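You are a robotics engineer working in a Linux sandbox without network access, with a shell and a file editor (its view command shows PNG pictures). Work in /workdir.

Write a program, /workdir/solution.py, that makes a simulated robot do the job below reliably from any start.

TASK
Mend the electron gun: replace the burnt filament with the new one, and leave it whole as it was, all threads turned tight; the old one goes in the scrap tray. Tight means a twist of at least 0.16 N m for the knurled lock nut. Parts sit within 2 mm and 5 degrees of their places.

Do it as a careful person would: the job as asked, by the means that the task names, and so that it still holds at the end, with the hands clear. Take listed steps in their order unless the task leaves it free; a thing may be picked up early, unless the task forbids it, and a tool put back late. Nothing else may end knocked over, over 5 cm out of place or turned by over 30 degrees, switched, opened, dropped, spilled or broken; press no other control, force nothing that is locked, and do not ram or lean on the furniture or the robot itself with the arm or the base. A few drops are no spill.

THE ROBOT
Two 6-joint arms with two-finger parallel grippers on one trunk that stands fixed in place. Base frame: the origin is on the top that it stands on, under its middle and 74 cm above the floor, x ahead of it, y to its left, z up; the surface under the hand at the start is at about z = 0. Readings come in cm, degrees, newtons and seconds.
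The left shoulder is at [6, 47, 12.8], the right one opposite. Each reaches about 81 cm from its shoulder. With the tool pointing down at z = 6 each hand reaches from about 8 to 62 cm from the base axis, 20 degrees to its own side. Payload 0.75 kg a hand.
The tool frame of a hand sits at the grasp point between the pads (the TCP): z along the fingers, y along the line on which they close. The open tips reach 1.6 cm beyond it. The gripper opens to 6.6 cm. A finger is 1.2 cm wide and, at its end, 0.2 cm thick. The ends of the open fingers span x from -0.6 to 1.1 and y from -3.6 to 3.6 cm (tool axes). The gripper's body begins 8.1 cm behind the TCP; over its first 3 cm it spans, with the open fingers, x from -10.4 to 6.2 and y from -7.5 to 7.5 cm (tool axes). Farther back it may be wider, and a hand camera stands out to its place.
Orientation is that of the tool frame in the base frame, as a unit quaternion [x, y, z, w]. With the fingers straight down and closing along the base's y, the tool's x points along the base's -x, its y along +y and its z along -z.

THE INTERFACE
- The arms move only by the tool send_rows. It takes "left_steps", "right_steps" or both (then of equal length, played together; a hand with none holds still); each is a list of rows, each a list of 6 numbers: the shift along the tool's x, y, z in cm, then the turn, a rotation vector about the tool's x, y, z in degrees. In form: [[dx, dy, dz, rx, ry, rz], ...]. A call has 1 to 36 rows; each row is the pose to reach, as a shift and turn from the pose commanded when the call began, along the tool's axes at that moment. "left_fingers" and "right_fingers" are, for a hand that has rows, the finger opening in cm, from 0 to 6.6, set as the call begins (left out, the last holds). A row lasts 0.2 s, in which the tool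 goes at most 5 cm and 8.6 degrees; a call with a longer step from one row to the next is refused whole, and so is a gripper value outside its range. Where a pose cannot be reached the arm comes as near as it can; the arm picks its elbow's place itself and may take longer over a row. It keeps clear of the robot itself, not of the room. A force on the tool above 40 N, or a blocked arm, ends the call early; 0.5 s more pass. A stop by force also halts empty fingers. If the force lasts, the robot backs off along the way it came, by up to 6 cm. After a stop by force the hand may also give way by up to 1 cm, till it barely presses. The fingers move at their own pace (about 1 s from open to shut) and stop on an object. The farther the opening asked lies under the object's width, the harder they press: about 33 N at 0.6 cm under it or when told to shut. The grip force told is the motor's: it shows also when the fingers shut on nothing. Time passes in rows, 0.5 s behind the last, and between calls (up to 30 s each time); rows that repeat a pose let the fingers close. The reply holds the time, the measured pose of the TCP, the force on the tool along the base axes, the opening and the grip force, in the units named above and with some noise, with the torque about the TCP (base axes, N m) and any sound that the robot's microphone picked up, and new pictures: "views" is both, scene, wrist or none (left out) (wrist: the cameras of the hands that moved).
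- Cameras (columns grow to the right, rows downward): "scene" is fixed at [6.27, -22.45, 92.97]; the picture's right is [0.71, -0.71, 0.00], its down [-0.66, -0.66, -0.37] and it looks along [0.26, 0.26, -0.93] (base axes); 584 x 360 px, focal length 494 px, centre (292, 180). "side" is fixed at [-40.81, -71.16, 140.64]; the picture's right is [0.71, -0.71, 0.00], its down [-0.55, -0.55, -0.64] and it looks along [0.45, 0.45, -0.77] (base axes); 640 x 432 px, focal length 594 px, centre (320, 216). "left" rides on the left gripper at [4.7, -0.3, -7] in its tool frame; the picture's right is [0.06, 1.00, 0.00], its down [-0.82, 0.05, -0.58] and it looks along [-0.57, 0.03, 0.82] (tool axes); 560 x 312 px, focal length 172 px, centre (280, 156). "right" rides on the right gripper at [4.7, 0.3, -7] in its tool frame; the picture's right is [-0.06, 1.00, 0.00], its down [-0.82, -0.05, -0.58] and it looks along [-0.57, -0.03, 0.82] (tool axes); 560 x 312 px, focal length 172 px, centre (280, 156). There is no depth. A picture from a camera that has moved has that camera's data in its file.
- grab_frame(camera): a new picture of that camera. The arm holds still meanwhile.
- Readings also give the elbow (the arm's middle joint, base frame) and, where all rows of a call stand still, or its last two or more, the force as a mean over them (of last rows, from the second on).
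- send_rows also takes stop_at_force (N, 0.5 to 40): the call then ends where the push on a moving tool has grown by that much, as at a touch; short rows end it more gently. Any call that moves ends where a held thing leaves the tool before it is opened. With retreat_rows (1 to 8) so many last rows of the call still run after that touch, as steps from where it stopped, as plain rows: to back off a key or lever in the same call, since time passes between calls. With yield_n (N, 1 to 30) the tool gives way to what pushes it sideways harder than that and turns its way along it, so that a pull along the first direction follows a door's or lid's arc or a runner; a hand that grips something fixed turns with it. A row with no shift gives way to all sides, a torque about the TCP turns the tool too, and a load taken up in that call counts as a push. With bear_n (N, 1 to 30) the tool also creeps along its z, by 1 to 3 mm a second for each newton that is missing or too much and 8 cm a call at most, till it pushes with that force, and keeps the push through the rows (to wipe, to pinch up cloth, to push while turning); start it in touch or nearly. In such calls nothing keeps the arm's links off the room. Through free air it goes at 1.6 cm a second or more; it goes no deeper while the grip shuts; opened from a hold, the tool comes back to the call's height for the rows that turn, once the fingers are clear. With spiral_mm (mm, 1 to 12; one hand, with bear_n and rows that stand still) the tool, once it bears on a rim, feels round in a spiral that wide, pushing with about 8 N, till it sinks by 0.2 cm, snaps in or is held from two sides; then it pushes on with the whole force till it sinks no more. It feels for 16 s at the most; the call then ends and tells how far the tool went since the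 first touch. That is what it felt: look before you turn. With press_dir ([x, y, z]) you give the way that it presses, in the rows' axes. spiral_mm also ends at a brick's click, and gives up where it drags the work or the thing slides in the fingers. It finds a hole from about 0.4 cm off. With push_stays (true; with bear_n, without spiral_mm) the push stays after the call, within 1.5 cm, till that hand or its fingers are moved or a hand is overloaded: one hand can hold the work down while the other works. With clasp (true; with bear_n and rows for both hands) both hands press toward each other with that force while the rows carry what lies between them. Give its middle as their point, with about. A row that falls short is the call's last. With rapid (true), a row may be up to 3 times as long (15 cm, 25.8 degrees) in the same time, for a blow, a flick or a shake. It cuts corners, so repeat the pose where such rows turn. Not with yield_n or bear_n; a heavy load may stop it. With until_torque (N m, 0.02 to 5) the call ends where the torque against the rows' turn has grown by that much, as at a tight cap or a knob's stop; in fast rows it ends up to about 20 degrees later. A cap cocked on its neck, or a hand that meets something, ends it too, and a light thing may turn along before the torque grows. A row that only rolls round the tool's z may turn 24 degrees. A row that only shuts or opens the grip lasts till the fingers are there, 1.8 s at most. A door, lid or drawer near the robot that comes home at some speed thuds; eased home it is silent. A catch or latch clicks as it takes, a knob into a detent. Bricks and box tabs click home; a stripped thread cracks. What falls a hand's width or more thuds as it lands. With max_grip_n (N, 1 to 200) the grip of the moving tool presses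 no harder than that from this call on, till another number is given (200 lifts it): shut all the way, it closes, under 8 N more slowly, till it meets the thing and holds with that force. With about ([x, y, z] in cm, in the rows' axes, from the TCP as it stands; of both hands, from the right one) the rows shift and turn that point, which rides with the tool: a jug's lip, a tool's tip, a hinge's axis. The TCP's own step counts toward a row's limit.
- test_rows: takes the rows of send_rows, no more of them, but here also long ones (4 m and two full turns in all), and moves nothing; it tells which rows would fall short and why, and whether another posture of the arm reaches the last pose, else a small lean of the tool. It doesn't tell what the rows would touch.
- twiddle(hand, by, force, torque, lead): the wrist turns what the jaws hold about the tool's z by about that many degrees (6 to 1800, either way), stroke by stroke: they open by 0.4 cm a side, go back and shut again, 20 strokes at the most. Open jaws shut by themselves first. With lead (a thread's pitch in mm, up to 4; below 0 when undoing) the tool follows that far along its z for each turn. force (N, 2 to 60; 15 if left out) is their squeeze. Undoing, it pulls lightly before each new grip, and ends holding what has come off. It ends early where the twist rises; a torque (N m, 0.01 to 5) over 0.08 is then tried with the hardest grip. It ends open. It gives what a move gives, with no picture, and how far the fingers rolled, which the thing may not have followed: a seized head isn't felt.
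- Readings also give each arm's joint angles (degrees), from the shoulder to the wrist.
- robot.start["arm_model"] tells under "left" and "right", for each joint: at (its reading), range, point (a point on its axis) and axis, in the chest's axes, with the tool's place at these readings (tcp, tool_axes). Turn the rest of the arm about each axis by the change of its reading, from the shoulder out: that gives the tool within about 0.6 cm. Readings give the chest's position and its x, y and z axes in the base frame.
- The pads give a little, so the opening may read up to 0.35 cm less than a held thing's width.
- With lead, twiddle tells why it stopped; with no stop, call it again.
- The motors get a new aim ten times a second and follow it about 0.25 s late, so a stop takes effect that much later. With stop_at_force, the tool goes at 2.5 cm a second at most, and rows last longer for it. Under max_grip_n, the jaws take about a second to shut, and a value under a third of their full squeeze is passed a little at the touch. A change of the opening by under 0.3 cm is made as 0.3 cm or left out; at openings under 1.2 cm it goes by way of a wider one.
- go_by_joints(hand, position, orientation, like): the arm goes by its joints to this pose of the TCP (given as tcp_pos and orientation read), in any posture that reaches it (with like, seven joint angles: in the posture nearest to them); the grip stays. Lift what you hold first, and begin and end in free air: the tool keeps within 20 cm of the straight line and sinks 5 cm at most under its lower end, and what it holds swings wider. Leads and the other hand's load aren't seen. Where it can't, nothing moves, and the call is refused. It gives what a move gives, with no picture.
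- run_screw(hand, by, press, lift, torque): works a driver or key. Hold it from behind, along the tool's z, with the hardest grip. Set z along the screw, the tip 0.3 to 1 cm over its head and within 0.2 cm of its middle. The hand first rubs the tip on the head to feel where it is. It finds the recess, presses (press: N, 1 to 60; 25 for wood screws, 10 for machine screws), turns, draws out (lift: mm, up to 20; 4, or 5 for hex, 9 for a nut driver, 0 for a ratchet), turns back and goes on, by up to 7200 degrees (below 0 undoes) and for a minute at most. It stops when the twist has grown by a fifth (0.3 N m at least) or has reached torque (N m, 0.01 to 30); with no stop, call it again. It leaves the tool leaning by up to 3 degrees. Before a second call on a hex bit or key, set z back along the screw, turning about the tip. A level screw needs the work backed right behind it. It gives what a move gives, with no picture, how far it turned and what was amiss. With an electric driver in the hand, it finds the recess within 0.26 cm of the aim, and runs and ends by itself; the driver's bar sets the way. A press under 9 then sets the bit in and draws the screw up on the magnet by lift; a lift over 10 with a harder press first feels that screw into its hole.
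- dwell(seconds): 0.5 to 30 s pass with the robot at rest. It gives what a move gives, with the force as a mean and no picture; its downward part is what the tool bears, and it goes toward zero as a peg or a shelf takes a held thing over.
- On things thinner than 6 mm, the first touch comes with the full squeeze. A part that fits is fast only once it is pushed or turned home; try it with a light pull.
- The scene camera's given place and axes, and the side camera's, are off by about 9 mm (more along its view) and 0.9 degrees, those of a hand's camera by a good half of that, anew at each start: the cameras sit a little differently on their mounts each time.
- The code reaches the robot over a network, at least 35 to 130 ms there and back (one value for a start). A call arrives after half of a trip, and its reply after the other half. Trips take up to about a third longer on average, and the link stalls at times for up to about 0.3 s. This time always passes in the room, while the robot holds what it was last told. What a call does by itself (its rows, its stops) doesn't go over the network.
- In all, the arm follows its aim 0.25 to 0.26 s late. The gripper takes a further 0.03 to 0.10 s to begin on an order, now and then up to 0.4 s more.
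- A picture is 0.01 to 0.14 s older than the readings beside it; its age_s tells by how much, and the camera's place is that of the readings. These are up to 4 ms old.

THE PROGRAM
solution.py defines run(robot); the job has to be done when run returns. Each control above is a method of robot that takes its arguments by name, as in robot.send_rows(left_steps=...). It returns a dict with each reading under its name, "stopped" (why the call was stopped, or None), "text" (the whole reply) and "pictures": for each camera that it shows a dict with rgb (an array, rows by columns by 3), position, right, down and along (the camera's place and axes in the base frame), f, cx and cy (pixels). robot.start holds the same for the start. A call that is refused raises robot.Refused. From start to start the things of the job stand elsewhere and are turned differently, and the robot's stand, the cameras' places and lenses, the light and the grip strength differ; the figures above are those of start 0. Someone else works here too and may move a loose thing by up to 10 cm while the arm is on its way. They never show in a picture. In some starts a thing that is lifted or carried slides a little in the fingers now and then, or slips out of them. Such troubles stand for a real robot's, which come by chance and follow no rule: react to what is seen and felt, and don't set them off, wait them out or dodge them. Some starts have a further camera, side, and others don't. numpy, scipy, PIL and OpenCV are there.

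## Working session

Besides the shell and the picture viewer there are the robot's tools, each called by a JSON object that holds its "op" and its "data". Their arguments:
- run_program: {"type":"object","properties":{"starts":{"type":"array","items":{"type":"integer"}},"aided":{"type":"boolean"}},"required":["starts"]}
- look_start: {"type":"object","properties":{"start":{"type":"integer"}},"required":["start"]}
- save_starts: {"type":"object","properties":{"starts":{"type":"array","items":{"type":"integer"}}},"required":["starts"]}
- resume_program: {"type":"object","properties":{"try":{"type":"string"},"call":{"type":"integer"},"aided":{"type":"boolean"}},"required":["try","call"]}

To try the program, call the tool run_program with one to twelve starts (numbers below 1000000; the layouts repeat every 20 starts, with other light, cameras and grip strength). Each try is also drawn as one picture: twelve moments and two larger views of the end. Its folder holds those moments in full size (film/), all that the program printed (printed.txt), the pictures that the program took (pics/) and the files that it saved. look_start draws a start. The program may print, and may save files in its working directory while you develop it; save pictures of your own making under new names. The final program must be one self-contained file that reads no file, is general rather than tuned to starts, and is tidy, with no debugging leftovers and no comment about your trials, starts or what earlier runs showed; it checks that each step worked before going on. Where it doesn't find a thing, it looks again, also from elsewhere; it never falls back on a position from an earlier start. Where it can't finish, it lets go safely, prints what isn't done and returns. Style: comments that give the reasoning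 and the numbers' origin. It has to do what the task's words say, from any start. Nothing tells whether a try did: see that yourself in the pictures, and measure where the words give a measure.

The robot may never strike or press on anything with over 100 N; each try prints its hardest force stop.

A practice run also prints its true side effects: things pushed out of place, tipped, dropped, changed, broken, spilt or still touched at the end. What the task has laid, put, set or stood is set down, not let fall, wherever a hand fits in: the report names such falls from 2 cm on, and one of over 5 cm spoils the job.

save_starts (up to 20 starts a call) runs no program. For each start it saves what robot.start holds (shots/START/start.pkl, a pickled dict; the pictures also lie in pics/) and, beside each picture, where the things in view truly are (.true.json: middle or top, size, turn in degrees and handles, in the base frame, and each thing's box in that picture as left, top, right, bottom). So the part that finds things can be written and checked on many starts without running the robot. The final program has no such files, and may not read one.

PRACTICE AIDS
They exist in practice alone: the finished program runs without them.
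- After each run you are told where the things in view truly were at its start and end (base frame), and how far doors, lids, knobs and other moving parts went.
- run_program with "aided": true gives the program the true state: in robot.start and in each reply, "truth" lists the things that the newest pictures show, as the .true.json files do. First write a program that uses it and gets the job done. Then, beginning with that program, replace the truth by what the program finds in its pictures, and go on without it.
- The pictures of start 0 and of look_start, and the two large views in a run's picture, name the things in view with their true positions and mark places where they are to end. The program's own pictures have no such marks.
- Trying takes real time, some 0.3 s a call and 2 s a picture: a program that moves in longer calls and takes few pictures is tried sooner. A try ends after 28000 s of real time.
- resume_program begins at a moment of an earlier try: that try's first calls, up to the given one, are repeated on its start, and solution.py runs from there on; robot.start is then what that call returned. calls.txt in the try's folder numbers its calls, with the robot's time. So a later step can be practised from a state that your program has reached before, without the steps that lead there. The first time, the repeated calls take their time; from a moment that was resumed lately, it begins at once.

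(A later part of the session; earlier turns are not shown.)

```bash
cd /workdir && sed -n 1130,1560p solution.py
```

```text
    return fit.support > 0.75 and not (part is NEW or part is OLD and share(views[-1], "bright") > 0.2)


# ------------------------------------------------------------------ the job

TURNS, THREAD = 4, 0.4  # the nut's travel on its thread, in turns and in cm
SWING = 135             # the wrist turns this far either way; after 270 degrees a new grip centres the hand anew
CAPTURE = 0.07          # a bore finds what it goes over from this far off
PITCH = (-35, 50)       # pitched farther, the gripper's body would come down on the mat
OBLIQUE = 0.3           # a part whose axis points along the fingers' line by more than this turns as they shut
# What each part goes over.
UNDER = {NEW: POST, PAIR: NEW, COLLAR: NEW, SPACER: COLLAR, GRID_CAP: PAIR, NUT: GRID_CAP, DUST_CAP: GRID_CAP}
# After a fall, the collar and its spacer may still be together, or either may hide the other.
RING_ORDERS = [(PAIR,), (COLLAR, SPACER), (SPACER, COLLAR)]
# Where the parts wait, ahead of the gun and aside: the first ones farthest, so that none is carried over another.
PARKING = {DUST_CAP: (-6, 23), NUT: (3, 23), GRID_CAP: (-6, 13), PAIR: (3, 13)}


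def next_offset(caught):
    """Where to aim, relative to the sighted place, after a part has caught at these offsets."""
    spots = 0.025 * (np.indices((29, 29)).reshape(2, -1).T - 14)

    def near(offset, reach):
        return np.exp(-((spots - offset) ** 2).sum(1) / (2 * reach ** 2))

    odds = near(0, 0.1)         # the sighting errs by about 1 mm
    for offset in caught:
        odds = odds * (1 - 0.65 * near(offset, CAPTURE))
    return max(spots, key=lambda spot: odds @ near(spot, CAPTURE))


def near_any(xy, others, reach):
    return any(np.linalg.norm(xy - other) < reach for other in others)


def settled(fit, z):
    """A pose that is nearly upright at the height z, made exactly so: glare puts fits up to 3 mm off in height."""
    if fit.tilt < 8 and abs(fit.p[2] - z) < 0.35:
        return Fit(at(fit.p, z), turn(UP * fit.yaw), fit.swell)
    return fit


def leaning(part, axis):
    """How far a part leans away from the hand's camera, in degrees; its axis is given in the tool's frame."""
    return wrap(np.degrees(np.arctan2(-axis[0], -axis[2])), 180 if part is SPACER else 360)


def askew(part, fit, R):
    """A cost: a leaning part is best taken along the line that it fell about, so that a pitch rights it."""
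    axis = fit.R[:, 2] @ R
    lean = leaning(part, axis)
    if abs(axis[1]) > OBLIQUE:
        return 4 + max(0, fit.tilt - PITCH[1]) / 10     # it has to be set down and taken once more
    return 40 * axis[1] ** 2 + abs(lean - np.clip(lean, *PITCH)) / 10 - axis[0] * (fit.tilt < TOPPLED)


class Job:
    def __init__(self, robot):
        self.robot = robot
        self.right, self.left = Arm(robot, "right"), Arm(robot, "left")
        self.room = self.survey = None
        self.held = None        # (arm, part, its pose in the tool's frame)
        self.sound = None       # the part that was last seen to sit right on the gun
        self.rings = (PAIR,)    # as which pieces, and in which order, the collar and its spacer are taken
        self.resting = set()
        self.misses = []        # the places and headings at which the fingers have missed a part
        self.elsewhere = False  # whether a fallen part that seemed to lie on the gun could not be taken there
        self.bad_spots = []     # the places at which setting down has failed

    # -------------------------------------------------------------- getting about

    def holds(self, arm):
        return self.held is not None and self.held[0] is arm

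    def rise(self, arm, z):
        """Up to a height; where the arm's reach or the camera's pole is in the way, aslant."""
        p, R = arm.pose
        outward = at(p, 0) * max(0, 12 / np.linalg.norm(p[:2]) - 1) * 2
        if z > p[2]:
            arm.move(arm.reachable(at(p + outward, z), R))

    def straighten(self, arm):
        """A pitched hand sweeps a wide cone as it turns, so it is set upright first."""
        p, R = arm.pose
        if pitched(R):
            R = upright(heading(R))
            arm.move(arm.reachable(p, R), R)

    def rest(self, arm):
        """Send an arm to its own side, out of the other's way and out of the scene camera's."""
        if arm not in self.resting:
            if arm.pose[0][2] < 16:
                self.rise(arm, 17)
            self.straighten(arm)
            arm.move([22, -38 * arm.sign, 25], upright(0))
            self.resting.add(arm)

    def use(self, arm):
        self.rest(self.left if arm is self.right else self.right)
        self.resting.discard(arm)

    def travel(self, arm, p, R, fingers=None):
        """Go to a pose, no higher than it takes to pass over the gun and the loose things."""
        self.use(arm)
        here = arm.pose[0]
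        far = np.linalg.norm((p - here)[:2]) > 9
        hanging = TIP
        if self.holds(arm):
            hanging, fingers = self.held[1].grip + self.held[1].foot, None

        def level(point):
            return self.room.ground(point) + hanging + (1.7 if far else 1.0)

        turns = abs(wrap(heading(R) - heading(arm.pose[1]))) > 20
        if far or turns or self.room.from_gun(np.linspace(here, p, 30)).min() < 10:
            if here[2] < level(here) - 0.4:
                self.rise(arm, level(here))
            if far or turns:
                self.straighten(arm)
            carry = upright(heading(R)) if pitched(R) and (far or turns) else R
            if far or turns or p[2] < level(p) - 0.4:
                arm.move(arm.reachable(at(p, max(p[2], level(p))), carry), carry, fingers, step=2.2, level=level)
        if np.linalg.norm(p - arm.pose[0]) > 0.5 or not (far or turns) or pitched(R):
            arm.move(p, R, fingers)

    def look_from(self, arm, p, R):
        """A picture from a pose, or from as near it as the arm reaches."""
        self.travel(arm, arm.reachable(p, R), R, OPEN)
        return self.look(arm)

    def arm_for(self, xy, liked=None):
        """The liked arm if the place is well within its reach, else the nearer one."""
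        def distance(arm):
            return np.linalg.norm(xy[:2] - arm.points[1, :2])

        return liked if liked and distance(liked) < 55 else min((self.right, self.left), key=distance)

    def best_turn(self, arm, point, opening, cost=lambda R: 0.0, pitches=(0,)):
        """The tool axes R that have most room at point(R), show most and cost least."""
        options = []
        for yaw, pitch in itertools.product(range(-180, 180, 10), pitches):
            R = upright(yaw, pitch)
            p = point(R)
            if arm.can_work(p, R):
                hidden = self.room.hides(p[:2], p + R @ arm.mount[0])
                crowding = self.room.crowding(p, R, opening) * (5 if pitch else 1)
                options.append((crowding + 3 * hidden + cost(R) + (yaw / 300) ** 2, yaw, pitch))
        if not options:
            raise Unreachable(f"the {arm.side} arm cannot reach {np.round(point(DOWN), 1)}")
        return upright(*min(options)[1:])

    # -------------------------------------------------------------- calibration

    def find_gun(self):
        xy = find_dust_cap(self.scene())
        if xy is None and "side" in self.robot.start["pictures"]:
            xy = find_dust_cap(View(self.robot.grab_frame(camera="side")["pictures"]["side"]))
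        for x, y in itertools.product((25, 15), (-8, 5)):
            if xy is None:
                self.use(self.right)
                self.right.move([x, y, 25], upright(0))
                xy = find_dust_cap(self.right.look())
        if xy is None:
            raise Trouble("the gun was not found")
        return xy

    def calibrate(self):
        """Find the gun, and learn from it where the hands and their cameras truly are."""
        self.room = None
        self.survey = survey = Survey(self.find_gun())
        # Shifts from the gun's foot, and turns about z, y and x. The turns tell the camera's
        # mount from the joints; the first poses stay high, as the arm may still be 2 cm off.
        poses = [((-1, 0, 19), 0, 0, 0), ((-2, 0, 15), 0, 0, 0), ((0, 0, 13.5), 60, 0, 0),
                 ((0, 0, 13), 125, 0, 0), ((0, 0, 14), 30, 0, -15), ((0, 0, 13), -85, 0, 0),
                 ((-1, 0, 15), 0, 15, 0), ((-3, 0, 14), 0, -15, 0), ((-1, -9, 13), 0, 0, 0),
                 ((-3, -11, 8), 0, 0, 0), ((-3, -10, 15), 0, 0, 0), ((2, 0, 13), 0, 0, 0)]
        for arm in (self.left, self.right):
            self.use(arm)
            arm.offset, arm.mount_error, arm.base = np.zeros(6), np.zeros(6), np.zeros(3)
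            views = []
            for shift, yaw, pitch, roll in poses:
                R = turn(UP * yaw * arm.sign) @ turn([0, pitch, 0]) @ turn([roll * arm.sign, 0, 0]) @ DOWN
                p = at(survey.xy, 0) + np.multiply(shift, [1, arm.sign, 1])
                if arm.solve(p, R) is None:
                    continue
                arm.move(p, R, fingers=OPEN)
                views.append(arm.look())
                survey.use(views[::-1])
            if not survey.sound(arm):
                raise Trouble(f"the {arm.side} hand's pictures do not fit the gun's plate")
            for view in survey.own(arm):
                survey.match_cap(view)
            survey.fit()
        # A light touch on the dust cap tells the height of the fingertips. It may shift the cap,
        # so it comes after all the pictures. The pictures tell that height to 4 mm.
        touch = at(survey.xy, CAP_TOP + TIP)
        for arm in (self.right, self.left):
            self.use(arm)
            arm.move(touch + UP * 3, upright(0), fingers=2.0)
            for _ in range(3):
                arm.approach(touch, upright(0), above=1.3, tries=1)
                borne = arm.lower(touch[2] - 0.8)
                if borne and arm.pose[0][2] < touch[2] + 0.5:
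                    survey.touches.append((arm, arm.q.copy()))
                    break
            arm.move(touch + UP * 3, fingers=OPEN)
        survey.fit()
        self.room = Room(self.scene(), survey.xy, survey.yaw)

    # -------------------------------------------------------------- looking

    def scene(self):
        for arm in (self.right, self.left):
            self.rest(arm)
        view = View(self.robot.grab_frame(camera="scene")["pictures"]["scene"])
        if self.room:
            view.place -= self.room.scene_error
        return view

    def look(self, arm):
        view = arm.look()
        solids = [(GUN_RADIUS, PLATE_TOP, NUT.seat - 0.2), (2.1, PLATE_TOP, POST_TOP - 0.05)]
        if GRID_CAP in self.room.stack:
            solids.append((GRID_CAP.radius - 0.15, GRID_CAP.seat, GRID_CAP.seat + GRID_CAP.face - 0.1))
        view.blocks.append((Fit(at(self.room.gun, 0)), solids))
        return view

    def on_gun(self, part, arm):
        """Look at the gun's top; the part's pose if it lies there, straight or not."""
        views, above = [], self.room.top + TIP + 1.0
        poses = [(-0.5, above, 0), (4.0, above, 0)]
        if part.foot:
            # The white disc shows against the white post only from low down, where it stands out over its rim.
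            poses.insert(0, (-7.5, POST_TOP, 60 * arm.sign))
        for ahead, z, yaw in poses:
            R = upright(yaw)
            views.append(self.look_from(arm, at(self.room.gun, z) - ahead * R[:, 0], R))
        floors = np.array([0, 0.6]) + part.seat - part.foot
        fit = locate(part, views, self.room.gun, floors, 0.6)
        if fit.support < 0.55:
            other = likeliest(part, views, tumbled(part, views, self.room.gun, floors[1:], 1.5), NUT.seat - 1)
            fit = other if other and other.support > max(0.55, fit.support + 0.1) else fit
        # The gun's own rims can support nearly half of a cap's outline; of a white filament, less may show.
        if fit.support < (0.4 if part.foot else 0.5) or not has_colour(part, views, fit):
            return None
        if part in self.room.fallen and mistaken(part, views, fit, part.seat):
            return None
        self.room.stack[part] = part.span(fit)[1]
        self.room.places.pop(part, None)
        return right_end(part, views, fit) if part in self.room.fallen else fit

    def examine(self, arm, part, xy):
        """Look closely at a place; the part's pose and the pictures if it lies there."""
        room, views = self.room, []
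        R = self.best_turn(arm, lambda R: at(xy, 6.5), OPEN)
        for ahead, aside in ((3, -4), (3, 4), (-0.5, 0)):
            p = at(xy, 0) + R @ [-ahead, aside, 0]
            p[2] = max(room.ground(p) + TIP + 1.0, 8.5 if part in room.fallen else 6.5)     # on its side it is higher
            for higher in (0, 3, 6):
                if aside == 0 or room.crowding(arm.reachable(p + UP * higher, R), R, OPEN) < 1:
                    views.append(self.look_from(arm, p + UP * higher, R))
                    break
        fit = room.identify(part, views, xy)
        return fit and (fit, views)

    def vantages(self):
        """Pictures of the whole bench: from the scene camera, then from both hands."""
        yield self.scene()
        for arm in (self.right, self.left):
            for x, y, yaw in ((-6, -7, 0), (5, -14, 60), (2, -4, 120)):
                with contextlib.suppress(Unreachable):
                    yield self.look_from(arm, at(self.room.gun + [x, y * arm.sign], 20), upright(yaw * arm.sign))

    def candidates(self, part):
        places = self.room.places
        if part in places:
            yield places.pop(part)
        for view in self.vantages():
            yield from [xy for xy in self.room.sightings(view, part) if not near_any(xy, places.values(), 2.5)][:3]

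    def pieces(self, part):
        return self.rings if part is PAIR else (part,)

    def miss(self, part):
        """A part was not found, so it may be on the gun after all, or the collar and spacer are not as thought."""
        room = self.room
        if part in RINGS:
            for piece in self.rings:
                room.stack.pop(piece, None)
                room.places.pop(piece, None)
            part, self.rings = PAIR, RING_ORDERS[(RING_ORDERS.index(self.rings) + 1) % len(RING_ORDERS)]
        for piece in self.pieces(part):
            room.stack.setdefault(piece, max(room.top, piece.seat + piece.height))
            room.fallen.add(piece)

    def find(self, part, liked):
        """Search the bench for a part; gives the arm that is to take it, its pose and its pictures."""
        tried = []
        for xy in self.candidates(part):
            arm = self.arm_for(xy, liked)
            if near_any(xy, tried, 1.2):
                continue
            tried.append(xy)
            try:
                found = self.examine(arm, part, xy)
            except Trouble:     # a place that the hand cannot get to must not end the search
                self.rise(arm, 14)
                continue
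            if found:
                self.room.places[part] = part.middle(found[0])[:2]
                self.room.stack.pop(part, None)
                return (arm, *found)
        self.miss(part)
        raise Trouble(f"the {part.name} was not found")

    # -------------------------------------------------------------- taking

    def grasp(self, arm, part, fit, R):
        """Shut the fingers on a part, after a last look that it is still there."""
        opening, goal = part.width + 1.4, part.grip_point(fit, R)
        bite = TIP - part.grip + part.face      # how far the fingertips pass the part's face
        self.travel(arm, at(goal, part.span(fit)[1] + TIP + 0.8), R, opening)
        view = self.look(arm)
        fit = best(part.fit([view], fit, [0.5, 0.5, 0.02, 0.5, 0.5, 5 * part.foot, 0.3], guess=guess)
                   for guess in (fit, part.slide(view, fit, 0.7)))
        if fit.support < 0.4:
            raise Trouble(f"the {part.name} is no longer where it was")
        goal = part.grip_point(fit, R)
        arm.approach(goal + UP * bite, R, within=0.05, tries=3)
        for _ in range(3):
            if arm.pose[0][2] > goal[2] + 0.15 and not arm.presses():
                arm.shift(UP * (goal[2] - arm.pose[0][2]))
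        # The fingers may also meet a toppled grid cap at its flange, which is 4.5 mm wider.
        least, most = part.width, part.width + 0.3 * (fit.tilt > 8)
        if abs(fit.R[:, 2] @ R[:, 1]) > OBLIQUE:
            least, most = part.face, most + 0.4
        if arm.pose[0][2] > goal[2] + 0.4 or not arm.shut(least, most):
            raise Trouble(f"the fingers missed the {part.name}")
        view = self.look(arm)
        # The pads have centred the part between them; its height is still known.
        aside = (part.middle(fit) - view.tcp) @ view.tool[:, 1]
        start = Fit(fit.p - aside * view.tool[:, 1], fit.R, fit.swell)
        fit = part.fit([view], start, [0.2, 0.1, 0.02, 0.5, 1.0, 5 * part.foot, 0.3], view.tool)
        self.held = arm, part, fit.within(view.tcp, view.tool)

    def lift(self, arm, z):
        """Straight up to a height, slowly enough not to drag along what the part sat on."""
        p, R = arm.pose
        if z > p[2]:
            arm.move(arm.reachable(at(p, z), R), R, step=0.5)

    def check_hold(self, view):
        """Measure anew how the part lies in the fingers, as it may have slid."""
        arm, part, hold = self.held
        before = hold.carried(view.tcp, view.tool)
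        fit = part.fit([view], before, [0.2, 0.1, 0.02, 0.3, 0.7, 5 * part.foot, 0.3], view.tool)
        if fit.support < 0.75 * hold.support or np.linalg.norm(fit.p - before.p) > 0.06:
            guesses = [part.slide(view, before.moved(np.r_[0, 0, z, 0, tilt, 0, 0], view.tool), 0.6)
                       for z in (0, 0.4) for tilt in (0, -10, 10)]
            fit = best(part.fit([view], before, [0.4, 0.1, 0.4, 1, 8, 8 * part.foot, 0.12], view.tool, guess)
                       for guess in guesses)
        view.blocks.append((fit, [(part.radius + 0.35, -0.1, part.height)]))
        hold = fit.within(view.tcp, view.tool)
        self.held = arm, part, hold
        # The collar makes up over an eighth of what shows; without it, the pads sink in a little more.
        if part is PAIR and cover(PAIR, view, fit, COLLAR.colour) < (0.12 if arm.width < arm.gripped - 0.08 else 0.05):
            self.held = (arm, SPACER, Fit(hold.place(UP * COLLAR.face), hold.R, hold.swell, hold.support))
            self.rings = (SPACER, COLLAR)
            self.lose(COLLAR, arm.pose[0][:2], over_gun=True)
            raise Trouble("the collar has fallen out from under its spacer")
        return hold

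    def lose(self, part, xy, over_gun):
        """Note that a part has fallen near xy; if that may be over the gun, all that is on it is in doubt."""
        self.room.places[part] = xy
        self.room.fallen.add(part)
        if over_gun:
            self.room.stack.setdefault(part, self.room.top + part.height + part.foot)
            self.sound = None

    def take_off(self, arm, part, fit):
        """Lift a part off the gun."""
        # The nut is taken with the wrist wound up for a whole stroke.
        R = upright(heading(arm.pose[1]) - SWING - arm.wound if part is NUT else 0)
        if fit.tilt > 8:
            R = self.best_turn(arm, lambda R: part.grip_point(fit, R), part.width, lambda R: askew(part, fit, R))
        self.elsewhere = part in self.room.fallen
        self.grasp(arm, part, settled(fit, part.seat), R)
        self.elsewhere = False
        if part is NUT and (fit.tilt < 8 or not arm.tug()):
            self.unscrew()
        del self.room.stack[part]
        self.sound, low = None, part.span(fit)[0]
        self.lift(arm, arm.pose[0][2] + max(self.room.top - low, 0) + 1.0)

    def fetch(self, part, liked):
        """Find a part on the bench and lift it."""
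        arm, fit, views = self.find(part, liked)
        fit = settled(settled(fit, part.foot), PLATE_TOP + part.foot)
        opening, middle, clutter = part.width + 1.4, part.middle(fit), Clutter()
        for view in views:
            clutter.add(view, middle + 1.1 * (fit.place(part.hull) - middle))
        # Points in the two fingers, 5 mm and 2 cm behind their tips.
        fingers = np.array([(x, side * (opening / 2 + y * (0.2 + 0.37 * h)), TIP - h)
                            for x in (-0.7, 0, 0.7) for y in (0, 1.2) for h in (0.5, 2) for side in (-1, 1)])

        def cost(R):
            points = part.grip_point(fit, R) + fingers @ R.T
            on_plate = np.any((self.room.from_plate(points) < 0.15) & (points[:, 2] < PLATE_TOP + 0.4))
            missed = sum(np.linalg.norm(p - middle) < 2 and abs(wrap(yaw - heading(R), 180)) < 25
                         for p, yaw in self.misses)
            return 10 * clutter.share(points) + 20 * (on_plate + missed) + askew(part, fit, R)

        # A part on its head needs the hand's whole range of pitch to get onto its side.
        pitches = (0, PITCH[0]) if fit.tilt > 110 and part is not OLD else (0,)
        R = self.best_turn(arm, lambda R: part.grip_point(fit, R), opening, cost, pitches)
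        self.misses.append((middle, heading(R)))
        self.grasp(arm, part, fit, R)
        self.misses.clear()
        del self.room.places[part]
        self.lift(arm, arm.pose[0][2] + 2.5)

    def take(self, part, liked):
        """Get a part into a hand, from the gun or from wherever it lies."""
        if self.held and self.held[1] is not part:
            self.park()
        if self.held is None and part in self.room.stack and not self.elsewhere:
            arm = liked or self.right
            fit = self.on_gun(part, arm)
            if fit is None:
                self.room.fallen.add(part)
```

```bash
cd /workdir && sed -n 1560,1944p solution.py
```

```text
                self.room.fallen.add(part)
            else:
                self.take_off(arm, part, fit)
        if self.held is None:
            self.elsewhere = False
            self.fetch(part, liked)

    def obtain(self, part, liked):
        """Get a part into a hand the right way up. Setting it down with the hand pitched rights it."""
        for _ in range(6):
            self.take(part, liked)
            # A filament rests at a slant on its pins and its rim, and is put in with the hand pitched.
            axis = self.held[2].R[:, 2]
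            if abs(axis[1]) < 0.17 and abs(leaning(part, axis)) < (FALLEN + 8 if part.foot else 10):
                return
            self.park()
        raise Trouble(f"the {part.name} does not stand up")

    # -------------------------------------------------------------- setting down

    def release(self):
        arm, part, hold = self.held
        arm.relax()
        arm.fingers(arm.width + 1.1)
        self.held = None
        self.lift(arm, part.span(hold.carried(*arm.pose))[1] + TIP + 1.0)

    def set_down(self, xy, floor, R):
        """Set the held part down with the hand turned as R."""
        arm, part, hold = self.held
        self.travel(arm, at(xy, floor + part.foot + part.grip + 3), R)
        hold = self.check_hold(self.look(arm))
        fit = hold.carried(np.zeros(3), R)
        if fit.tilt < 8:
            R = turn(np.degrees(np.cross(fit.R[:, 2], UP))) @ R     # the part is to stand upright
            fit = hold.carried(np.zeros(3), R)
        # What comes down first is the part or a corner of the fingertips.
        p = at(xy - part.middle(fit)[:2], floor - min(part.span(fit)[0], TIP * R[2, 2] - 0.6 * abs(R[2, 0])))
        arm.approach(p, R, above=1.0, tries=1)
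        for _ in range(2):
            borne = arm.lower(p[2] - 0.8)
            if arm.pose[0][2] < p[2] + 0.6:
                break
        else:
            raise Trouble(f"something is in the way of the {part.name}")
        self.room.places[part] = part.middle(hold.carried(*arm.pose))[:2]
        self.room.stack.pop(part, None)
        self.room.fallen = self.room.fallen - {part} if fit.tilt < 8 else self.room.fallen | {part}
        self.release()

    def free_spot(self, arm, part, pitch=0.0):
        """Look for bare mat beside the gun, with room for a hand of that pitch; gives the place and the hand's turn."""
        room = self.room
        ahead, aside = PARKING.get(part, (-2, 18))
        spots = [np.array([x, y]) for x in np.arange(-12, 9.5, 1.5) for y in np.arange(13, 34, 1.5)]
        spots = np.array(sorted(spots, key=lambda spot: np.linalg.norm(spot - [ahead, aside])))
        around = np.vstack([circle(int(6 * r)) * r * [0.8, 1, 1] for r in np.arange(0.5, 5, 0.6)]) + UP
        turns = [upright(yaw, pitch) for yaw in ((0, 45, -45, 90, -90, 135, -135) if abs(pitch) > 15 else (0,))]
        clutter = Clutter()
        for xy in sorted(room.gun + spots * [1, -arm.sign], key=lambda xy: room.read(room.to_thing, xy)[0] < 4):
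            points = at(xy - [0.5, 0], 0) + around
            if near_any(xy, room.places.values(), 7.4) or near_any(xy, self.bad_spots, 2.5) or clutter.share(points) > 0.015:
                continue
            for R in turns:
                p = at(xy, part.grip)
                if room.crowding(p, R, OPEN) > 0 or not arm.can_work(p, R):
                    continue
                view = self.look_from(arm, at(xy + [3, 7 * arm.sign], 14), upright(0))
                if self.holds(arm):
                    self.check_hold(view)
                clutter.add(view)
                if clutter.share(points) <= 0.015:
                    return xy, R
                break
        raise Trouble(f"there is no free place for the {part.name}")

    def park(self, spot=None):
        """Stand the held part on the mat beside the gun, as nearly upright as the hand's pitch allows."""
        arm, part, hold = self.held
        lean = leaning(part, hold.R[:, 2])
        # No pitch helps with a part that hangs on its head or obliquely; it is taken anew where there is room.
        helps = 8 < abs(lean) < 160 and abs(hold.R[1, 2]) < OBLIQUE and part is not OLD
        pitch = np.clip(lean, *PITCH) if helps else 0
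        xy, R = spot if spot and pitch == 0 else self.free_spot(arm, part, pitch)
        self.bad_spots.append(xy)
        self.set_down(xy, 0, R)
        self.bad_spots.pop()

    def put_on(self, under):
        """Lower the held part into its place; `under` is what it goes onto."""
        arm, part, hold = self.held
        gun, seat = self.room.gun, part.seat + (THREAD if part is NUT else 0)
        clear = self.room.top + part.foot + 1.2
        target = Fit(at(gun, POST_TOP if under is POST else under.seat), turn(UP * (self.survey.yaw + 90)))

        def over(yaw, past=0):
            # The tool's pose that holds the part upright and turned to yaw, over its place or past it.
            R = turn(UP * yaw) @ hold.R.T
            return at(gun, clear) - R @ hold.p - past * unit(R[:, 0] * [1, 1, 0]), R

        def strain(yaw):
            p, R = over(yaw)
            q = arm.solve(p, R)
            if q is None or abs(q[5]) > 166:
                return np.inf
            return abs(wrap(heading(R) - 25 * arm.sign)) / 90 + max(0, 50 - q[2]) / 10

        # A filament's pins fit either way round; the other parts fit at any turn.
        yaw = min(target.yaw, target.yaw + 180, key=strain) if part.foot else -heading(hold.R.T)
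        caught = []
        for _ in range(9):
            # One picture shows both the part and its place, so the camera's own error drops out.
            view = self.look_from(arm, *over(yaw, 4))
            hold = self.check_hold(view)
            seen = getattr(under, "plain", under).fit([view], target, [0.15, 0.15, 0.02, 0, 0, 1.0, 0.3])
            if part in (GRID_CAP, NUT) and seen.support < 0.35 and self.sound is not under:
                raise Trouble(f"the {under.name} has to be seen to first")
            xy = seen.p[:2] if seen.support > 0.55 and part is not DUST_CAP else gun
            R, offset = over(yaw)[1], next_offset(caught)
            p = at(xy + offset, seat) - R @ hold.p
            self.travel(arm, p + UP * (clear - seat), R)
            miss = arm.approach(p + UP * (part.mouth - seat), R, above=max(0.3, self.room.top - 0.4 - part.mouth) + 0.5)
            borne = arm.lower(p[2] - 0.3)
            # Well inside its guide, a part is let go; drawn back, it could take along what is under it.
            if arm.pose[0][2] - p[2] < (0.25 if part is NUT else 0.55 * (part.mouth - seat)):
                self.room.stack[part] = seat + part.height
                return
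            caught.append(offset + miss[:2])
            self.sound = None
            self.lift(arm, p[2] + clear - seat)
        self.park()     # taking it anew also measures it anew
        raise Trouble(f"the {part.name} does not go into its place")

    # -------------------------------------------------------------- the nut

    def regrip(self, arm, wound):
        """Take the nut anew with the wrist wound that far. The other joints keep their aims."""
        arm.fingers(OPEN)
        low = NUT.seat + THREAD / 2 + NUT.grip - arm.pose[0][2]
        if abs(low) > 0.3:
            arm.shift(UP * 0.7 * low)
        arm.roll(wound - arm.wound, 20)
        if not arm.shut(NUT.width, NUT.width):
            raise Dropped("the fingers lost the lock nut")

    def unscrew(self):
        """Turn the held nut to the left till a light pull lifts it."""
        arm = self.held[0]
        arm.relax()
        for stroke in range(10):
            arm.roll(SWING - arm.wound, 7 if stroke == 0 else 12)
            free = arm.tug()
            if free:
                return
            self.regrip(arm, -SWING)
        raise Trouble("the lock nut does not come off")

    def nudge(self, arm, part, R, within):
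        """Push a cap to the nut's middle along the line of the fingers. False if it was there.

        The arm cannot be set finer than half a millimetre, but the fingers can. So the hand stands
        still, 3 mm to one side, and the nearer finger comes in till the cap is in the middle.
        """
        p = at(self.room.gun, part.seat + part.face - 0.45 + TIP)
        arm.move(p + UP * 1.5, R, fingers=OPEN)
        gap, pushed = 0.03, False       # the pad's place is known to about this much
        for _ in range(16):
            view = self.look(arm)
            tips = view.tcp + TIP * view.tool[:, 2]
            nut, cap = ((seen.fit([view], Fit(at(p, seen.seat)), [0.3, 0.3, 0.05, 0, 0, 0, 0.3]).p - tips) @ R[:, 1]
                        for seen in (NUT, part))
            side = np.sign(cap - nut)
            if abs(cap - nut) < within:
                break
            if side * nut < 0.1 or abs(view.tcp[2] - p[2]) > 0.3:
                arm.approach(p - 0.3 * side * R[:, 1], R, within=0.1, tries=3)
                arm.relax()
                gap = 0.03
                continue
            arm.fingers(part.width + 2 * (side * nut + gap))
            arm.fingers(OPEN)
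            gap, pushed = gap - 0.025, True
        return pushed

    def centre(self, arm, part, within):
        """Centre a cap on the nut, along two lines in turn, till one of them needs no more push."""
        for count, yaw in enumerate((90, 0, 90, 0)):
            if not self.nudge(arm, part, upright(yaw), within) and count:
                break

    def screw_down(self, by):
        """Turn the held nut to the right, by that much at most. True if it got tight.

        The wrist's friction shows in the torque, so the twist is what it has beyond that of the
        free run. The twist is over 0.2 N m in the last ten degrees, where the wrist creeps; then
        the nut stops hard. The turn ends at 0.38 N m, well before the fingers slip.
        """
        arm = self.held[0]
        friction, turned, creep, loaded = [0.14], 0.0, 0, 0
        arm.relax()
        while turned < by - 3 or creep:
            if arm.wound < (-SWING - 25 if creep else -SWING + 5):
                self.regrip(arm, SWING)
            before = arm.wound
            if creep:
                arm.roll(-0.7, 1)
            elif arm.roll(-min(105, SWING + arm.wound, by - turned), 3, until_torque=0.18):
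                friction.append(arm.torque[2])
            else:
                creep = 20
            turned += before - arm.wound
            twist = arm.torque[2] - np.median(friction)
            loaded += twist > 0.18
            creep = max(creep - 1, 4 * (twist > 0.18))
            if twist > 0.38 or loaded > 30:
                return True
        return False

    def tighten(self):
        """Run the held nut down to its seat.

        The grid cap has half a millimetre of play in the nut. If it touches the nut's lip, the
        nut runs on past its seat and at last drags the cap and the filament round. So the cap is
        centred before the last stroke, and that stroke is taken back if it finds no seat.
        """
        arm = self.held[0]
        if self.screw_down(TURNS * 360 - 170):
            raise Trouble("the lock nut jams on its thread")
        for _ in range(6):
            self.release()
            self.centre(arm, GRID_CAP, 0.015)
            self.grasp(arm, NUT, Fit(at(self.room.gun, NUT.seat)), upright(heading(arm.pose[1]) + SWING - arm.wound))
            if self.screw_down(2 * SWING - 10):
                return
            arm.roll(2 * SWING - 10, 12)
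        if not self.screw_down(TURNS * 360):
            raise Trouble("the lock nut does not get tight")

    # -------------------------------------------------------------- the steps

    def remove(self, part):
        """Take a part off the gun, or from where it fell, and stand it on the mat."""
        room = self.room
        for _ in range(10):
            piece = next((piece for piece in self.pieces(part) if piece in room.stack or piece in room.fallen), None)
            if self.held:
                self.park()
            elif piece is None:
                return
            else:
                # The place is found first, so that the part can be carried straight there, and low.
                spot = None if piece in room.fallen else self.free_spot(self.right, piece)
                self.take(piece, self.right)
                self.park(spot if self.holds(self.right) else None)
        raise Trouble(f"the {part.name} does not stand up")

    def sight_tray(self, arm, xy):
        """Look from above at where the scrap tray was seen, till two looks agree; gives its middle."""
        for _ in range(3):
            R = self.best_turn(arm, lambda R: at(xy, TRAY_RIM), 4)
            before, xy = xy, find_tray(self.look_from(arm, at(xy, 15) - R[:, 0] * 1.5, R))
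            if xy is None:
                break
            if np.linalg.norm(xy - before) < 2:
                self.room.tray = xy
                return xy
        raise Trouble("the scrap tray is no longer where it was")

    def discard(self):
        """Set the burnt filament down in the scrap tray. The tray is sighted first, so that it is carried low."""
        xy = next((xy for xy in map(find_tray, self.vantages()) if xy is not None), None)
        if xy is None:
            raise Trouble("the scrap tray was not found")
        xy = self.sight_tray(self.arm_for(xy), xy)
        self.take(OLD, self.arm_for(xy))
        arm = self.held[0]
        R = self.best_turn(arm, lambda R: at(xy, TRAY_RIM), 4)
        view = self.look_from(arm, at(xy, TRAY_RIM + PIN + OLD.grip + 2), R)
        self.check_hold(view)
        floor = at(xy, TRAY_FLOOR) + 3 * circle(48)
        if share_of(view, floor[view.shows(floor)], "brass") < 0.85:
            xy = self.sight_tray(arm, xy)
        self.set_down(xy, TRAY_FLOOR, R)
        if np.linalg.norm(self.sight_tray(arm, xy) - self.room.places[OLD]) > 3:
            raise Trouble("the burnt filament is not in the scrap tray")

    def sits(self, part, arm):
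        """Look whether a part sits right on the gun. Till the nut centres them, those under it have some play."""
        fit = self.on_gun(part, arm)
        if fit is None and part.foot:       # one camera may be blinded by the white parts
            fit = self.on_gun(part, self.left if arm is self.right else self.right)
        play = 0.2 if part is DUST_CAP else 0.4
        if fit is None or fit.tilt > 5 or abs(fit.p[2] - part.seat) > 0.25 or self.room.from_gun(fit.p) > play:
            return False
        self.sound = part
        self.room.fallen.discard(part)
        return True

    def mount(self, part):
        """Put a part on the gun, and see that it sits right."""
        room, under = self.room, UNDER[part]
        if part is PAIR and PAIR not in self.rings:
            if room.fallen.issuperset(self.rings):
                self.remove(PAIR)
            self.mount(SPACER)
            room.stack[PAIR] = max(room.stack.pop(piece) for piece in self.rings)
            self.rings, self.sound = (PAIR,), PAIR
        if self.held and self.held[1] is not part:
            self.park()
        if self.sound is part or (not self.held and part in room.stack and part not in (NUT, DUST_CAP)
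                                  and self.sits(part, self.right)):
            return
        # A mishap may have upset what lies under it. Under the dust cap, the nut holds all fast.
        if self.sound is not under and part not in (NEW, DUST_CAP):
            if self.held or part in room.stack:
                self.remove(part)
            self.mount(under)
        self.obtain(part, None if part is NEW else self.right)
        arm = self.held[0]
        self.put_on(under)
        self.sound = None
        if part is NUT:
            self.tighten()
        self.release()
        if part is DUST_CAP:
            self.centre(arm, part, 0.04)        # it has 3 mm of play, which is more than it may be off
        if not self.sits(part, arm):
            raise Trouble(f"the {part.name} does not sit right")

    def recover(self, trouble):
        """After a failed step: let go of what is lost or fast, and get the hands clear."""
        if self.held:
            arm, part, _ = self.held
            room, apart = self.room, self.room.from_gun(arm.pose[0])
            if isinstance(trouble, Dropped):
                self.held = None
                self.lose(part, arm.pose[0][:2], over_gun=apart < 9)    # the hand has gone on a little since
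            elif apart < 5 and part is NUT and not arm.tug():
                room.stack.setdefault(part, NUT.seat + THREAD + NUT.height)
                self.release()
        for arm in (self.right, self.left):
            if arm not in self.resting:
                if not self.holds(arm):
                    arm.fingers(max(arm.width + 1.1, 4.0))
                self.lift(arm, arm.pose[0][2] + 3 * (self.room is None or self.room.from_gun(arm.pose[0]) < 5))
                self.rise(arm, 8 if self.holds(arm) else 14)

    def persist(self, step, *arguments):
        """Try a step up to twelve times. Each try begins with a look, so it copes with moved things."""
        failure = None
        for _ in range(12):
            try:
                if failure:
                    self.recover(failure)
                return step(*arguments)
            except FAULTS as trouble:
                print(f"Hitch: {trouble}.")
                failure = trouble
        raise failure

    def withdraw(self, trouble):
        """Stand what is held on the mat, and take the hands away."""
        with contextlib.suppress(*FAULTS):
            self.recover(trouble)
        for step in (lambda: self.held and self.park(), lambda: self.rest(self.right), lambda: self.rest(self.left)):
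            with contextlib.suppress(*FAULTS):
                self.persist(step)


def run(robot):
    job = Job(robot)
    # The gun comes apart from the top down, and goes together in the reverse order.
    steps = [("measure the gun's place", job.calibrate)]
    steps += [(f"take off the {part.name}", job.remove, part) for part in (DUST_CAP, NUT, GRID_CAP, PAIR)]
    steps += [("put the burnt filament in the scrap tray", job.discard)]
    steps += [(f"fit the {part.name}", job.mount, part) for part in (NEW, PAIR, GRID_CAP, NUT, DUST_CAP)]
    for count, (_, step, *arguments) in enumerate(steps):
        try:
            job.persist(step, *arguments)
        except FAULTS as trouble:
            job.withdraw(trouble)
            print(f"Stopped, as {trouble}. Not done: {'; '.join(name for name, *_ in steps[count:])}.")
            return
    job.withdraw(None)
    print("The gun is mended.")
```

```bash
cd /workdir && ls runs/050_start147 && grep -n -i -E "screw|tight|nudge|centre|Hitch|nut" runs/050_start147/printed.txt | cut -c1-200 | tail -90
```

```text
calls.txt
film
film.png
log.pkl
notes.txt
pics
printed.txt
snap.pkl
solution.py
state.pkl
```

```bash
cd /workdir && grep -n -i -E "Hitch" -A12 runs/050_start144/printed.txt | cut -c1-200 | head -70; grep -n '#D$' dev/[a-k]_*.py | cut -c1-190
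```

```text
1:Hitch: the part left the right hand.
2:Hitch: the collar with its spacer was not found.
3-The gun is mended.
dev/b_arm.py:208:        self.tries = attempt + 1  #D
dev/b_arm.py:241:        self.log = []  #D
dev/b_arm.py:248:            self.log.append((self.pose[0][2], lag, self.force[2]))  #D
dev/b_arm.py:261:        self.log = []  #D
dev/b_arm.py:265:            self.log += [rise, self.force[2]]  #D
dev/g_room.py:115:        self.log = [(round(f.tilt), round(float(f.support), 2), round(f.evidence)) for f in fits] + [len(near)]  #D
dev/g_room.py:120:        self.fits = fits  #D
dev/g_room.py:186:    locate.log = [(round(f.tilt), float(round(f.support, 2))) for f in fits[:2] + [free]]  #D
dev/h_job.py:202:                note('touch', arm.pose[0] - touch, borne, trail(arm, touch[2]))  #D
dev/h_job.py:208:        misses = survey.fit()  #D
dev/h_job.py:209:        for arm in (self.right, self.left):  #D
dev/h_job.py:210:            note('calib', arm.side, len(survey.sights), len(survey.caps), np.median(misses), misses.max(), survey.xy, survey.cap, survey.yaw, arm.offset, arm.mount_error, ar
dev/h_job.py:218:        tag('scene')  #D
dev/h_job.py:241:            tag('gun ' + part.name)  #D
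dev/h_job.py:245:        note('on gun?', part.name, fit.p - at(self.room.gun, part.seat), fit.tilt, fit.yaw, fit.support, has_colour(part, views, fit), locate.log)  #D
dev/h_job.py:248:            note('  tumbled', other and (other.p - at(self.room.gun, part.seat), other.tilt, other.support))  #D
dev/h_job.py:268:                    tag('examine ' + part.name)  #D
dev/h_job.py:272:        note('examined', part.name, xy, room.log, fit and 'p %s t%.0f y%.0f s%.2f e%d' % (fit.p.round(2), fit.tilt, fit.yaw, fit.support, fit.evidence))  #D
dev/h_job.py:280:                tag('vantage')  #D
dev/h_job.py:333:        tag('pre ' + part.name)  #D
dev/h_job.py:335:        before = fit.p  #D
dev/h_job.py:338:        note('pre', part.name, fit.p - before, fit.yaw, fit.support, 'yaw %.0f' % heading(R), pitched(R))  #D
dev/h_job.py:346:        miss = arm.pose[0] - goal  #D
dev/h_job.py:352:            note('missed', miss, arm.width)  #D
dev/h_job.py:354:        tag('shut ' + part.name)  #D
dev/h_job.py:361:        note('gripped', part.name, 'miss', miss, 'w', arm.width, 'in hand', self.held[2].p, angles(self.held[2].R @ DOWN), fit.swell, fit.support)  #D
dev/h_job.py:375:            note('SLID?', (fit.p - before.p) @ view.tool, fit.support, hold.support)  #D
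dev/h_job.py:382:        note('hold', hold.p, angles(hold.R @ DOWN), hold.swell, hold.support)  #D
dev/h_job.py:481:        tag('down ' + part.name)  #D
dev/h_job.py:492:            note('set', part.name, fit.tilt, borne, arm.pose[0] - p, trail(arm, p[2]))  #D
dev/h_job.py:519:                tag('park ' + part.name)  #D
dev/h_job.py:524:                note('park', xy, heading(R), pitch, view.shows(points).mean(), clutter.share(points))  #D
dev/h_job.py:566:            tag('sight ' + part.name)  #D
dev/h_job.py:570:            note('target', seen.p - at(gun, target.p[2]), seen.yaw, seen.support)  #D
dev/h_job.py:579:            note('lowered', part.name, 'off', offset, 'miss', miss[:2], arm.tries, borne, arm.pose[0] - p, 'yaw %.0f' % heading(R))  #D
dev/h_job.py:580:            note('      ', trail(arm, p[2]))  #D
dev/h_job.py:602:        note('regrip', arm.pose[0] - at(self.room.gun, 0), arm.width, arm.force)  #D
dev/h_job.py:610:            p = arm.pose[0]  #D
dev/h_job.py:612:            note('unscrew', stroke, p - at(self.room.gun, 0), np.array(arm.log))  #D
dev/h_job.py:628:            tag('centre')  #D
dev/h_job.py:634:            note('  centre %.0f' % heading(R), 'hand', 10 * nut, 'z', view.tcp[2] - p[2], 'cap', 10 * (cap - nut), gap)  #D
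dev/h_job.py:663:        trace = []  #D
dev/h_job.py:676:            trace.append('%.0f/%.2f' % (turned, twist))  #D
dev/h_job.py:680:                note('tight', np.median(friction), *trace)  #D
dev/h_job.py:682:        note('not tight', np.median(friction), *trace)  #D
dev/h_job.py:727:            tag('tray')  #D
dev/h_job.py:729:            note('tray', before, xy)  #D
dev/h_job.py:746:        tag('lowtray')  #D
dev/h_job.py:750:        note('tray floor', share_of(view, floor[view.shows(floor)], "brass"))  #D
dev/h_job.py:762:        T(self, part)  #D
dev/h_job.py:829:                note('HITCH', trouble)  #D
dev/k_run.py:4:    robot = Logged(robot)  #D
dev/k_run.py:13:            note('==', steps[count][0])  #D
dev/k_run.py:20:    robot.grab_frame(camera='scene')  #D
```

```bash
cd /workdir && sed -n '/== fit the lock nut/,$p' runs/050_start147/notes.txt | cut -c1-210 | head -150
```

```text
477: == fit the lock nut
485: examined lock nut [25.39 -24.19] [(0, 0.88, 222), 3] p [ 25.36 -24.17  -0.12] t0 y0 s0.88 e221
487: pre lock nut [-0.03 0.01 -0.05] 0.25 0.87 yaw -0 False
492: gripped lock nut miss [-0.01 0.02 0.01] w 5.18 in hand [-0.00 0.00 1.93] [0.05 0.30 -0.16] -0.20 0.92
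496: hold [-0.01 0.01 1.94] [-0.02 0.17 -0.16] -0.26 0.89
496: target [0.15 0.01 -0.01] 89.76 0.75
516: lowered lock nut off [0.00 0.00] miss [0.00 -0.00] 3 True [0.13 0.07 1.22] yaw -0
516:        2.87/0.03/0.5 2.86/0.17/1.1 2.47/-0.06/-1.4 2.38/-0.01/-0.5 2.06/-0.17/-2.4 2.06/-0.02/-0.7 2.00/0.06/1.0 1.96/0.18/0.7 1.51/-0.13/-1.3 1.52/0.03/0.2 1.47/0.14/1.2 1.24/0.05/-0.4 1.24/0.20/1.5 1.24/
519: hold [-0.01 0.01 1.94] [-0.05 0.20 -0.16] -0.26 0.94
519: target [0.14 0.04 -0.00] 89.76 0.75
555: lowered lock nut off [0.00 0.00] miss [0.02 -0.01] 8 True [-0.07 -0.02 -0.12] yaw -0
555:        2.90/0.02/-0.2 2.85/0.13/0.8 2.48/-0.09/-3.1 2.37/-0.05/-2.4 2.35/0.08/1.3 2.25/0.12/-0.7 2.19/0.22/1.8 1.67/-0.15/-1.1 1.66/-0.01/-0.1 1.65/0.13/0.7 1.29/-0.08/-1.4 1.27/0.04/-0.6 1.23/0.16/0.3 1.2
560: regrip [0.15 0.03 8.84] 5.18 [-1.47 -3.92 -0.29]
566: regrip [0.16 0.08 8.81] 5.18 [-1.46 -3.93 -0.35]
572: regrip [0.13 0.06 8.81] 5.18 [0.78 2.01 0.82]
578: regrip [0.08 0.04 8.84] 5.18 [0.80 2.60 1.05]
584: regrip [0.09 0.06 8.81] 5.18 [0.63 1.87 0.70]
586: not tight 0.15 66/-0.01 170/0.02 275/-0.01 335/0.01 440/0.02 544/-0.05 605/0.00 710/0.00 814/-0.03 875/0.04 979/0.01 1084/0.01 1144/0.03 1249/0.04 1270/0.05
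591:   centre 90 hand 0.32 z 1.39 cap 0.23 0.03
595:   centre 90 hand 5.12 z -0.03 cap 0.14 0.03
597:   centre -0 hand -0.05 z 1.63 cap 0.01 0.03
600: pre lock nut [0.00 0.00 0.01] -0.00 0.78 yaw -156 False
604: gripped lock nut miss [-0.05 -0.01 0.03] w 5.22 in hand [0.03 -0.01 1.92] [1.08 0.13 -155.88] 0.11 0.74
608: not tight 0.14 105/0.00 210/-0.02 260/-0.01
614:   centre 90 hand -0.73 z 1.37 cap 0.19 0.03
617:   centre 90 hand 3.80 z 0.04 cap 0.20 0.03
620:   centre 90 hand 3.85 z 0.07 cap -0.20 0.00
623:   centre 90 hand -2.11 z 0.14 cap -0.21 0.03
626:   centre 90 hand -1.82 z 0.16 cap -0.07 0.00
628:   centre -0 hand -0.79 z 1.49 cap 0.04 0.03
632: pre lock nut [0.00 0.01 -0.01] -0.00 0.76 yaw -156 False
636: gripped lock nut miss [-0.04 0.04 0.01] w 5.14 in hand [0.01 0.00 1.83] [1.02 -0.15 -156.17] 0.17 0.77
640: not tight 0.16 104/0.03 209/-0.02 260/0.01
646:   centre 90 hand 0.74 z 1.55 cap -0.06 0.03
648:   centre -0 hand 0.43 z 1.31 cap -0.02 0.03
652: pre lock nut [-0.00 -0.01 -0.01] -0.00 0.76 yaw -156 False
656: gripped lock nut miss [0.02 0.06 0.00] w 5.18 in hand [-0.03 -0.01 1.85] [0.99 -0.43 -155.66] 0.08 0.78
660: not tight 0.16 104/0.03 209/0.00 260/0.02
666:   centre 90 hand 0.50 z 1.41 cap -0.20 0.03
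669:   centre 90 hand -2.18 z 0.06 cap -0.17 0.03
672:   centre 90 hand -2.18 z 0.08 cap -0.20 0.00
675:   centre 90 hand -2.23 z 0.12 cap -0.20 -0.02
678:   centre 90 hand -2.25 z 0.13 cap 0.19 -0.05
681:   centre 90 hand 2.29 z 0.02 cap 0.25 0.03
684:   centre 90 hand 3.87 z 0.03 cap -1.05 0.00
687:   centre 90 hand -3.60 z 0.08 cap -1.03 0.03
690:   centre 90 hand -2.94 z 0.09 cap -1.09 0.00
693:   centre 90 hand -3.17 z 0.11 cap 0.16 -0.02
697:   centre 90 hand 3.52 z 0.05 cap 0.17 0.03
700:   centre 90 hand 3.85 z 0.08 cap 0.19 0.00
703:   centre 90 hand 3.79 z 0.10 cap 0.20 -0.02
706:   centre 90 hand 3.80 z 0.12 cap 0.20 -0.05
709:   centre 90 hand 3.73 z 0.13 cap -0.25 -0.07
712:   centre 90 hand -2.52 z 0.03 cap -0.36 0.03
716:   centre -0 hand -0.78 z 1.58 cap 0.06 0.03
719: pre lock nut [-0.00 -0.02 -0.01] -0.00 0.78 yaw -156 False
724: gripped lock nut miss [-0.03 0.05 0.04] w 5.18 in hand [-0.02 -0.01 1.89] [0.87 -0.06 -155.72] 0.08 0.78
728: not tight 0.14 104/0.01 209/-0.01 260/-0.01
734:   centre 90 hand -0.48 z 1.44 cap -0.16 0.03
737:   centre 90 hand -2.65 z 0.06 cap -0.20 0.03
740:   centre 90 hand -2.68 z 0.08 cap -0.27 0.00
743:   centre 90 hand -2.77 z 0.09 cap -0.19 -0.02
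746:   centre 90 hand -2.79 z 0.11 cap 0.35 -0.05
749:   centre 90 hand 2.97 z 0.01 cap 0.39 0.03
752:   centre 90 hand 3.11 z 0.07 cap 0.20 0.00
755:   centre 90 hand 4.59 z 0.06 cap -0.14 -0.02
757:   centre -0 hand -0.43 z 1.40 cap 0.02 0.03
761: pre lock nut [0.02 -0.04 -0.01] 0.00 0.73 yaw -156 False
765: gripped lock nut miss [-0.02 0.01 -0.01] w 5.18 in hand [0.03 -0.01 1.86] [0.92 -0.04 -156.02] 0.02 0.80
769: not tight 0.15 104/0.02 209/-0.01 260/0.00
775:   centre 90 hand 0.35 z 1.31 cap -0.28 0.03
778:   centre 90 hand -2.57 z -0.01 cap -0.20 0.03
781:   centre 90 hand -2.31 z 0.00 cap -0.23 0.00
784:   centre 90 hand -2.28 z 0.02 cap -0.14 -0.02
786:   centre -0 hand 0.11 z 1.30 cap 0.06 0.03
790: pre lock nut [-0.01 -0.02 -0.01] -0.00 0.70 yaw -156 False
796: gripped lock nut miss [-0.08 0.05 -0.01] w 5.18 in hand [0.05 -0.01 1.83] [0.83 0.14 -155.80] 0.03 0.78
800: not tight 0.15 105/0.00 209/0.04 260/0.00
809: tight 0.14 104/0.02 210/-0.02 266/-0.28 266/-0.03 266/-0.01 267/0.02 267/0.44
817: on gun? lock nut [0.00 0.01 0.06] 0.00 -0.02 0.75 True [(0, 0.75), (0, 0.75), (1, 0.75)]
817: == fit the dust cap
824: examined dust cap [16.40 -24.25] [(0, 0.77, 93), 3] p [ 16.42 -24.28  -0.07] t0 y0 s0.77 e93
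826: pre dust cap [-0.03 -0.01 -0.00] 0.02 0.90 yaw -0 False
831: gripped dust cap miss [0.02 0.13 0.04] w 4.62 in hand [-0.00 0.02 1.84] [-0.11 -0.14 -0.53] -0.67 0.95
835: hold [0.02 0.03 1.84] [-0.18 0.20 -0.53] -0.78 0.83
835: target [0.02 0.00 -0.01] 89.76 0.71
857: lowered dust cap off [0.00 0.00] miss [-0.02 0.03] 3 True [-0.16 0.09 0.15] yaw -0
857:        1.90/0.09/0.7 1.84/0.18/3.1 1.64/0.13/0.6 1.44/0.08/-0.3 1.33/0.11/0.6 1.17/0.11/-0.3 1.14/0.22/2.1 1.12/0.35/1.8 0.79/0.18/1.3 0.71/0.25/1.4 0.46/0.14/0.0 0.38/0.22/1.6 0.28/0.26/1.6 0.14/0.27/0.0 
862:   centre 90 hand -3.72 z 1.26 cap 0.82 0.03
865:   centre 90 hand 2.00 z 0.02 cap 1.09 0.03
868:   centre 90 hand 1.85 z 0.04 cap 0.51 0.00
871:   centre 90 hand 1.71 z 0.05 cap 0.11 -0.02
873:   centre -0 hand 0.04 z 1.39 cap 0.74 0.03
876:   centre -0 hand 3.19 z -0.17 cap 0.52 0.03
879:   centre -0 hand 2.98 z -0.16 cap 0.40 0.00
881:   centre 90 hand -1.87 z 1.27 cap 0.25 0.03
885: on gun? dust cap [-0.04 0.06 0.03] 0.00 0.04 0.89 True [(0, 0.89), (0, 0.89), (1, 0.9)]
```

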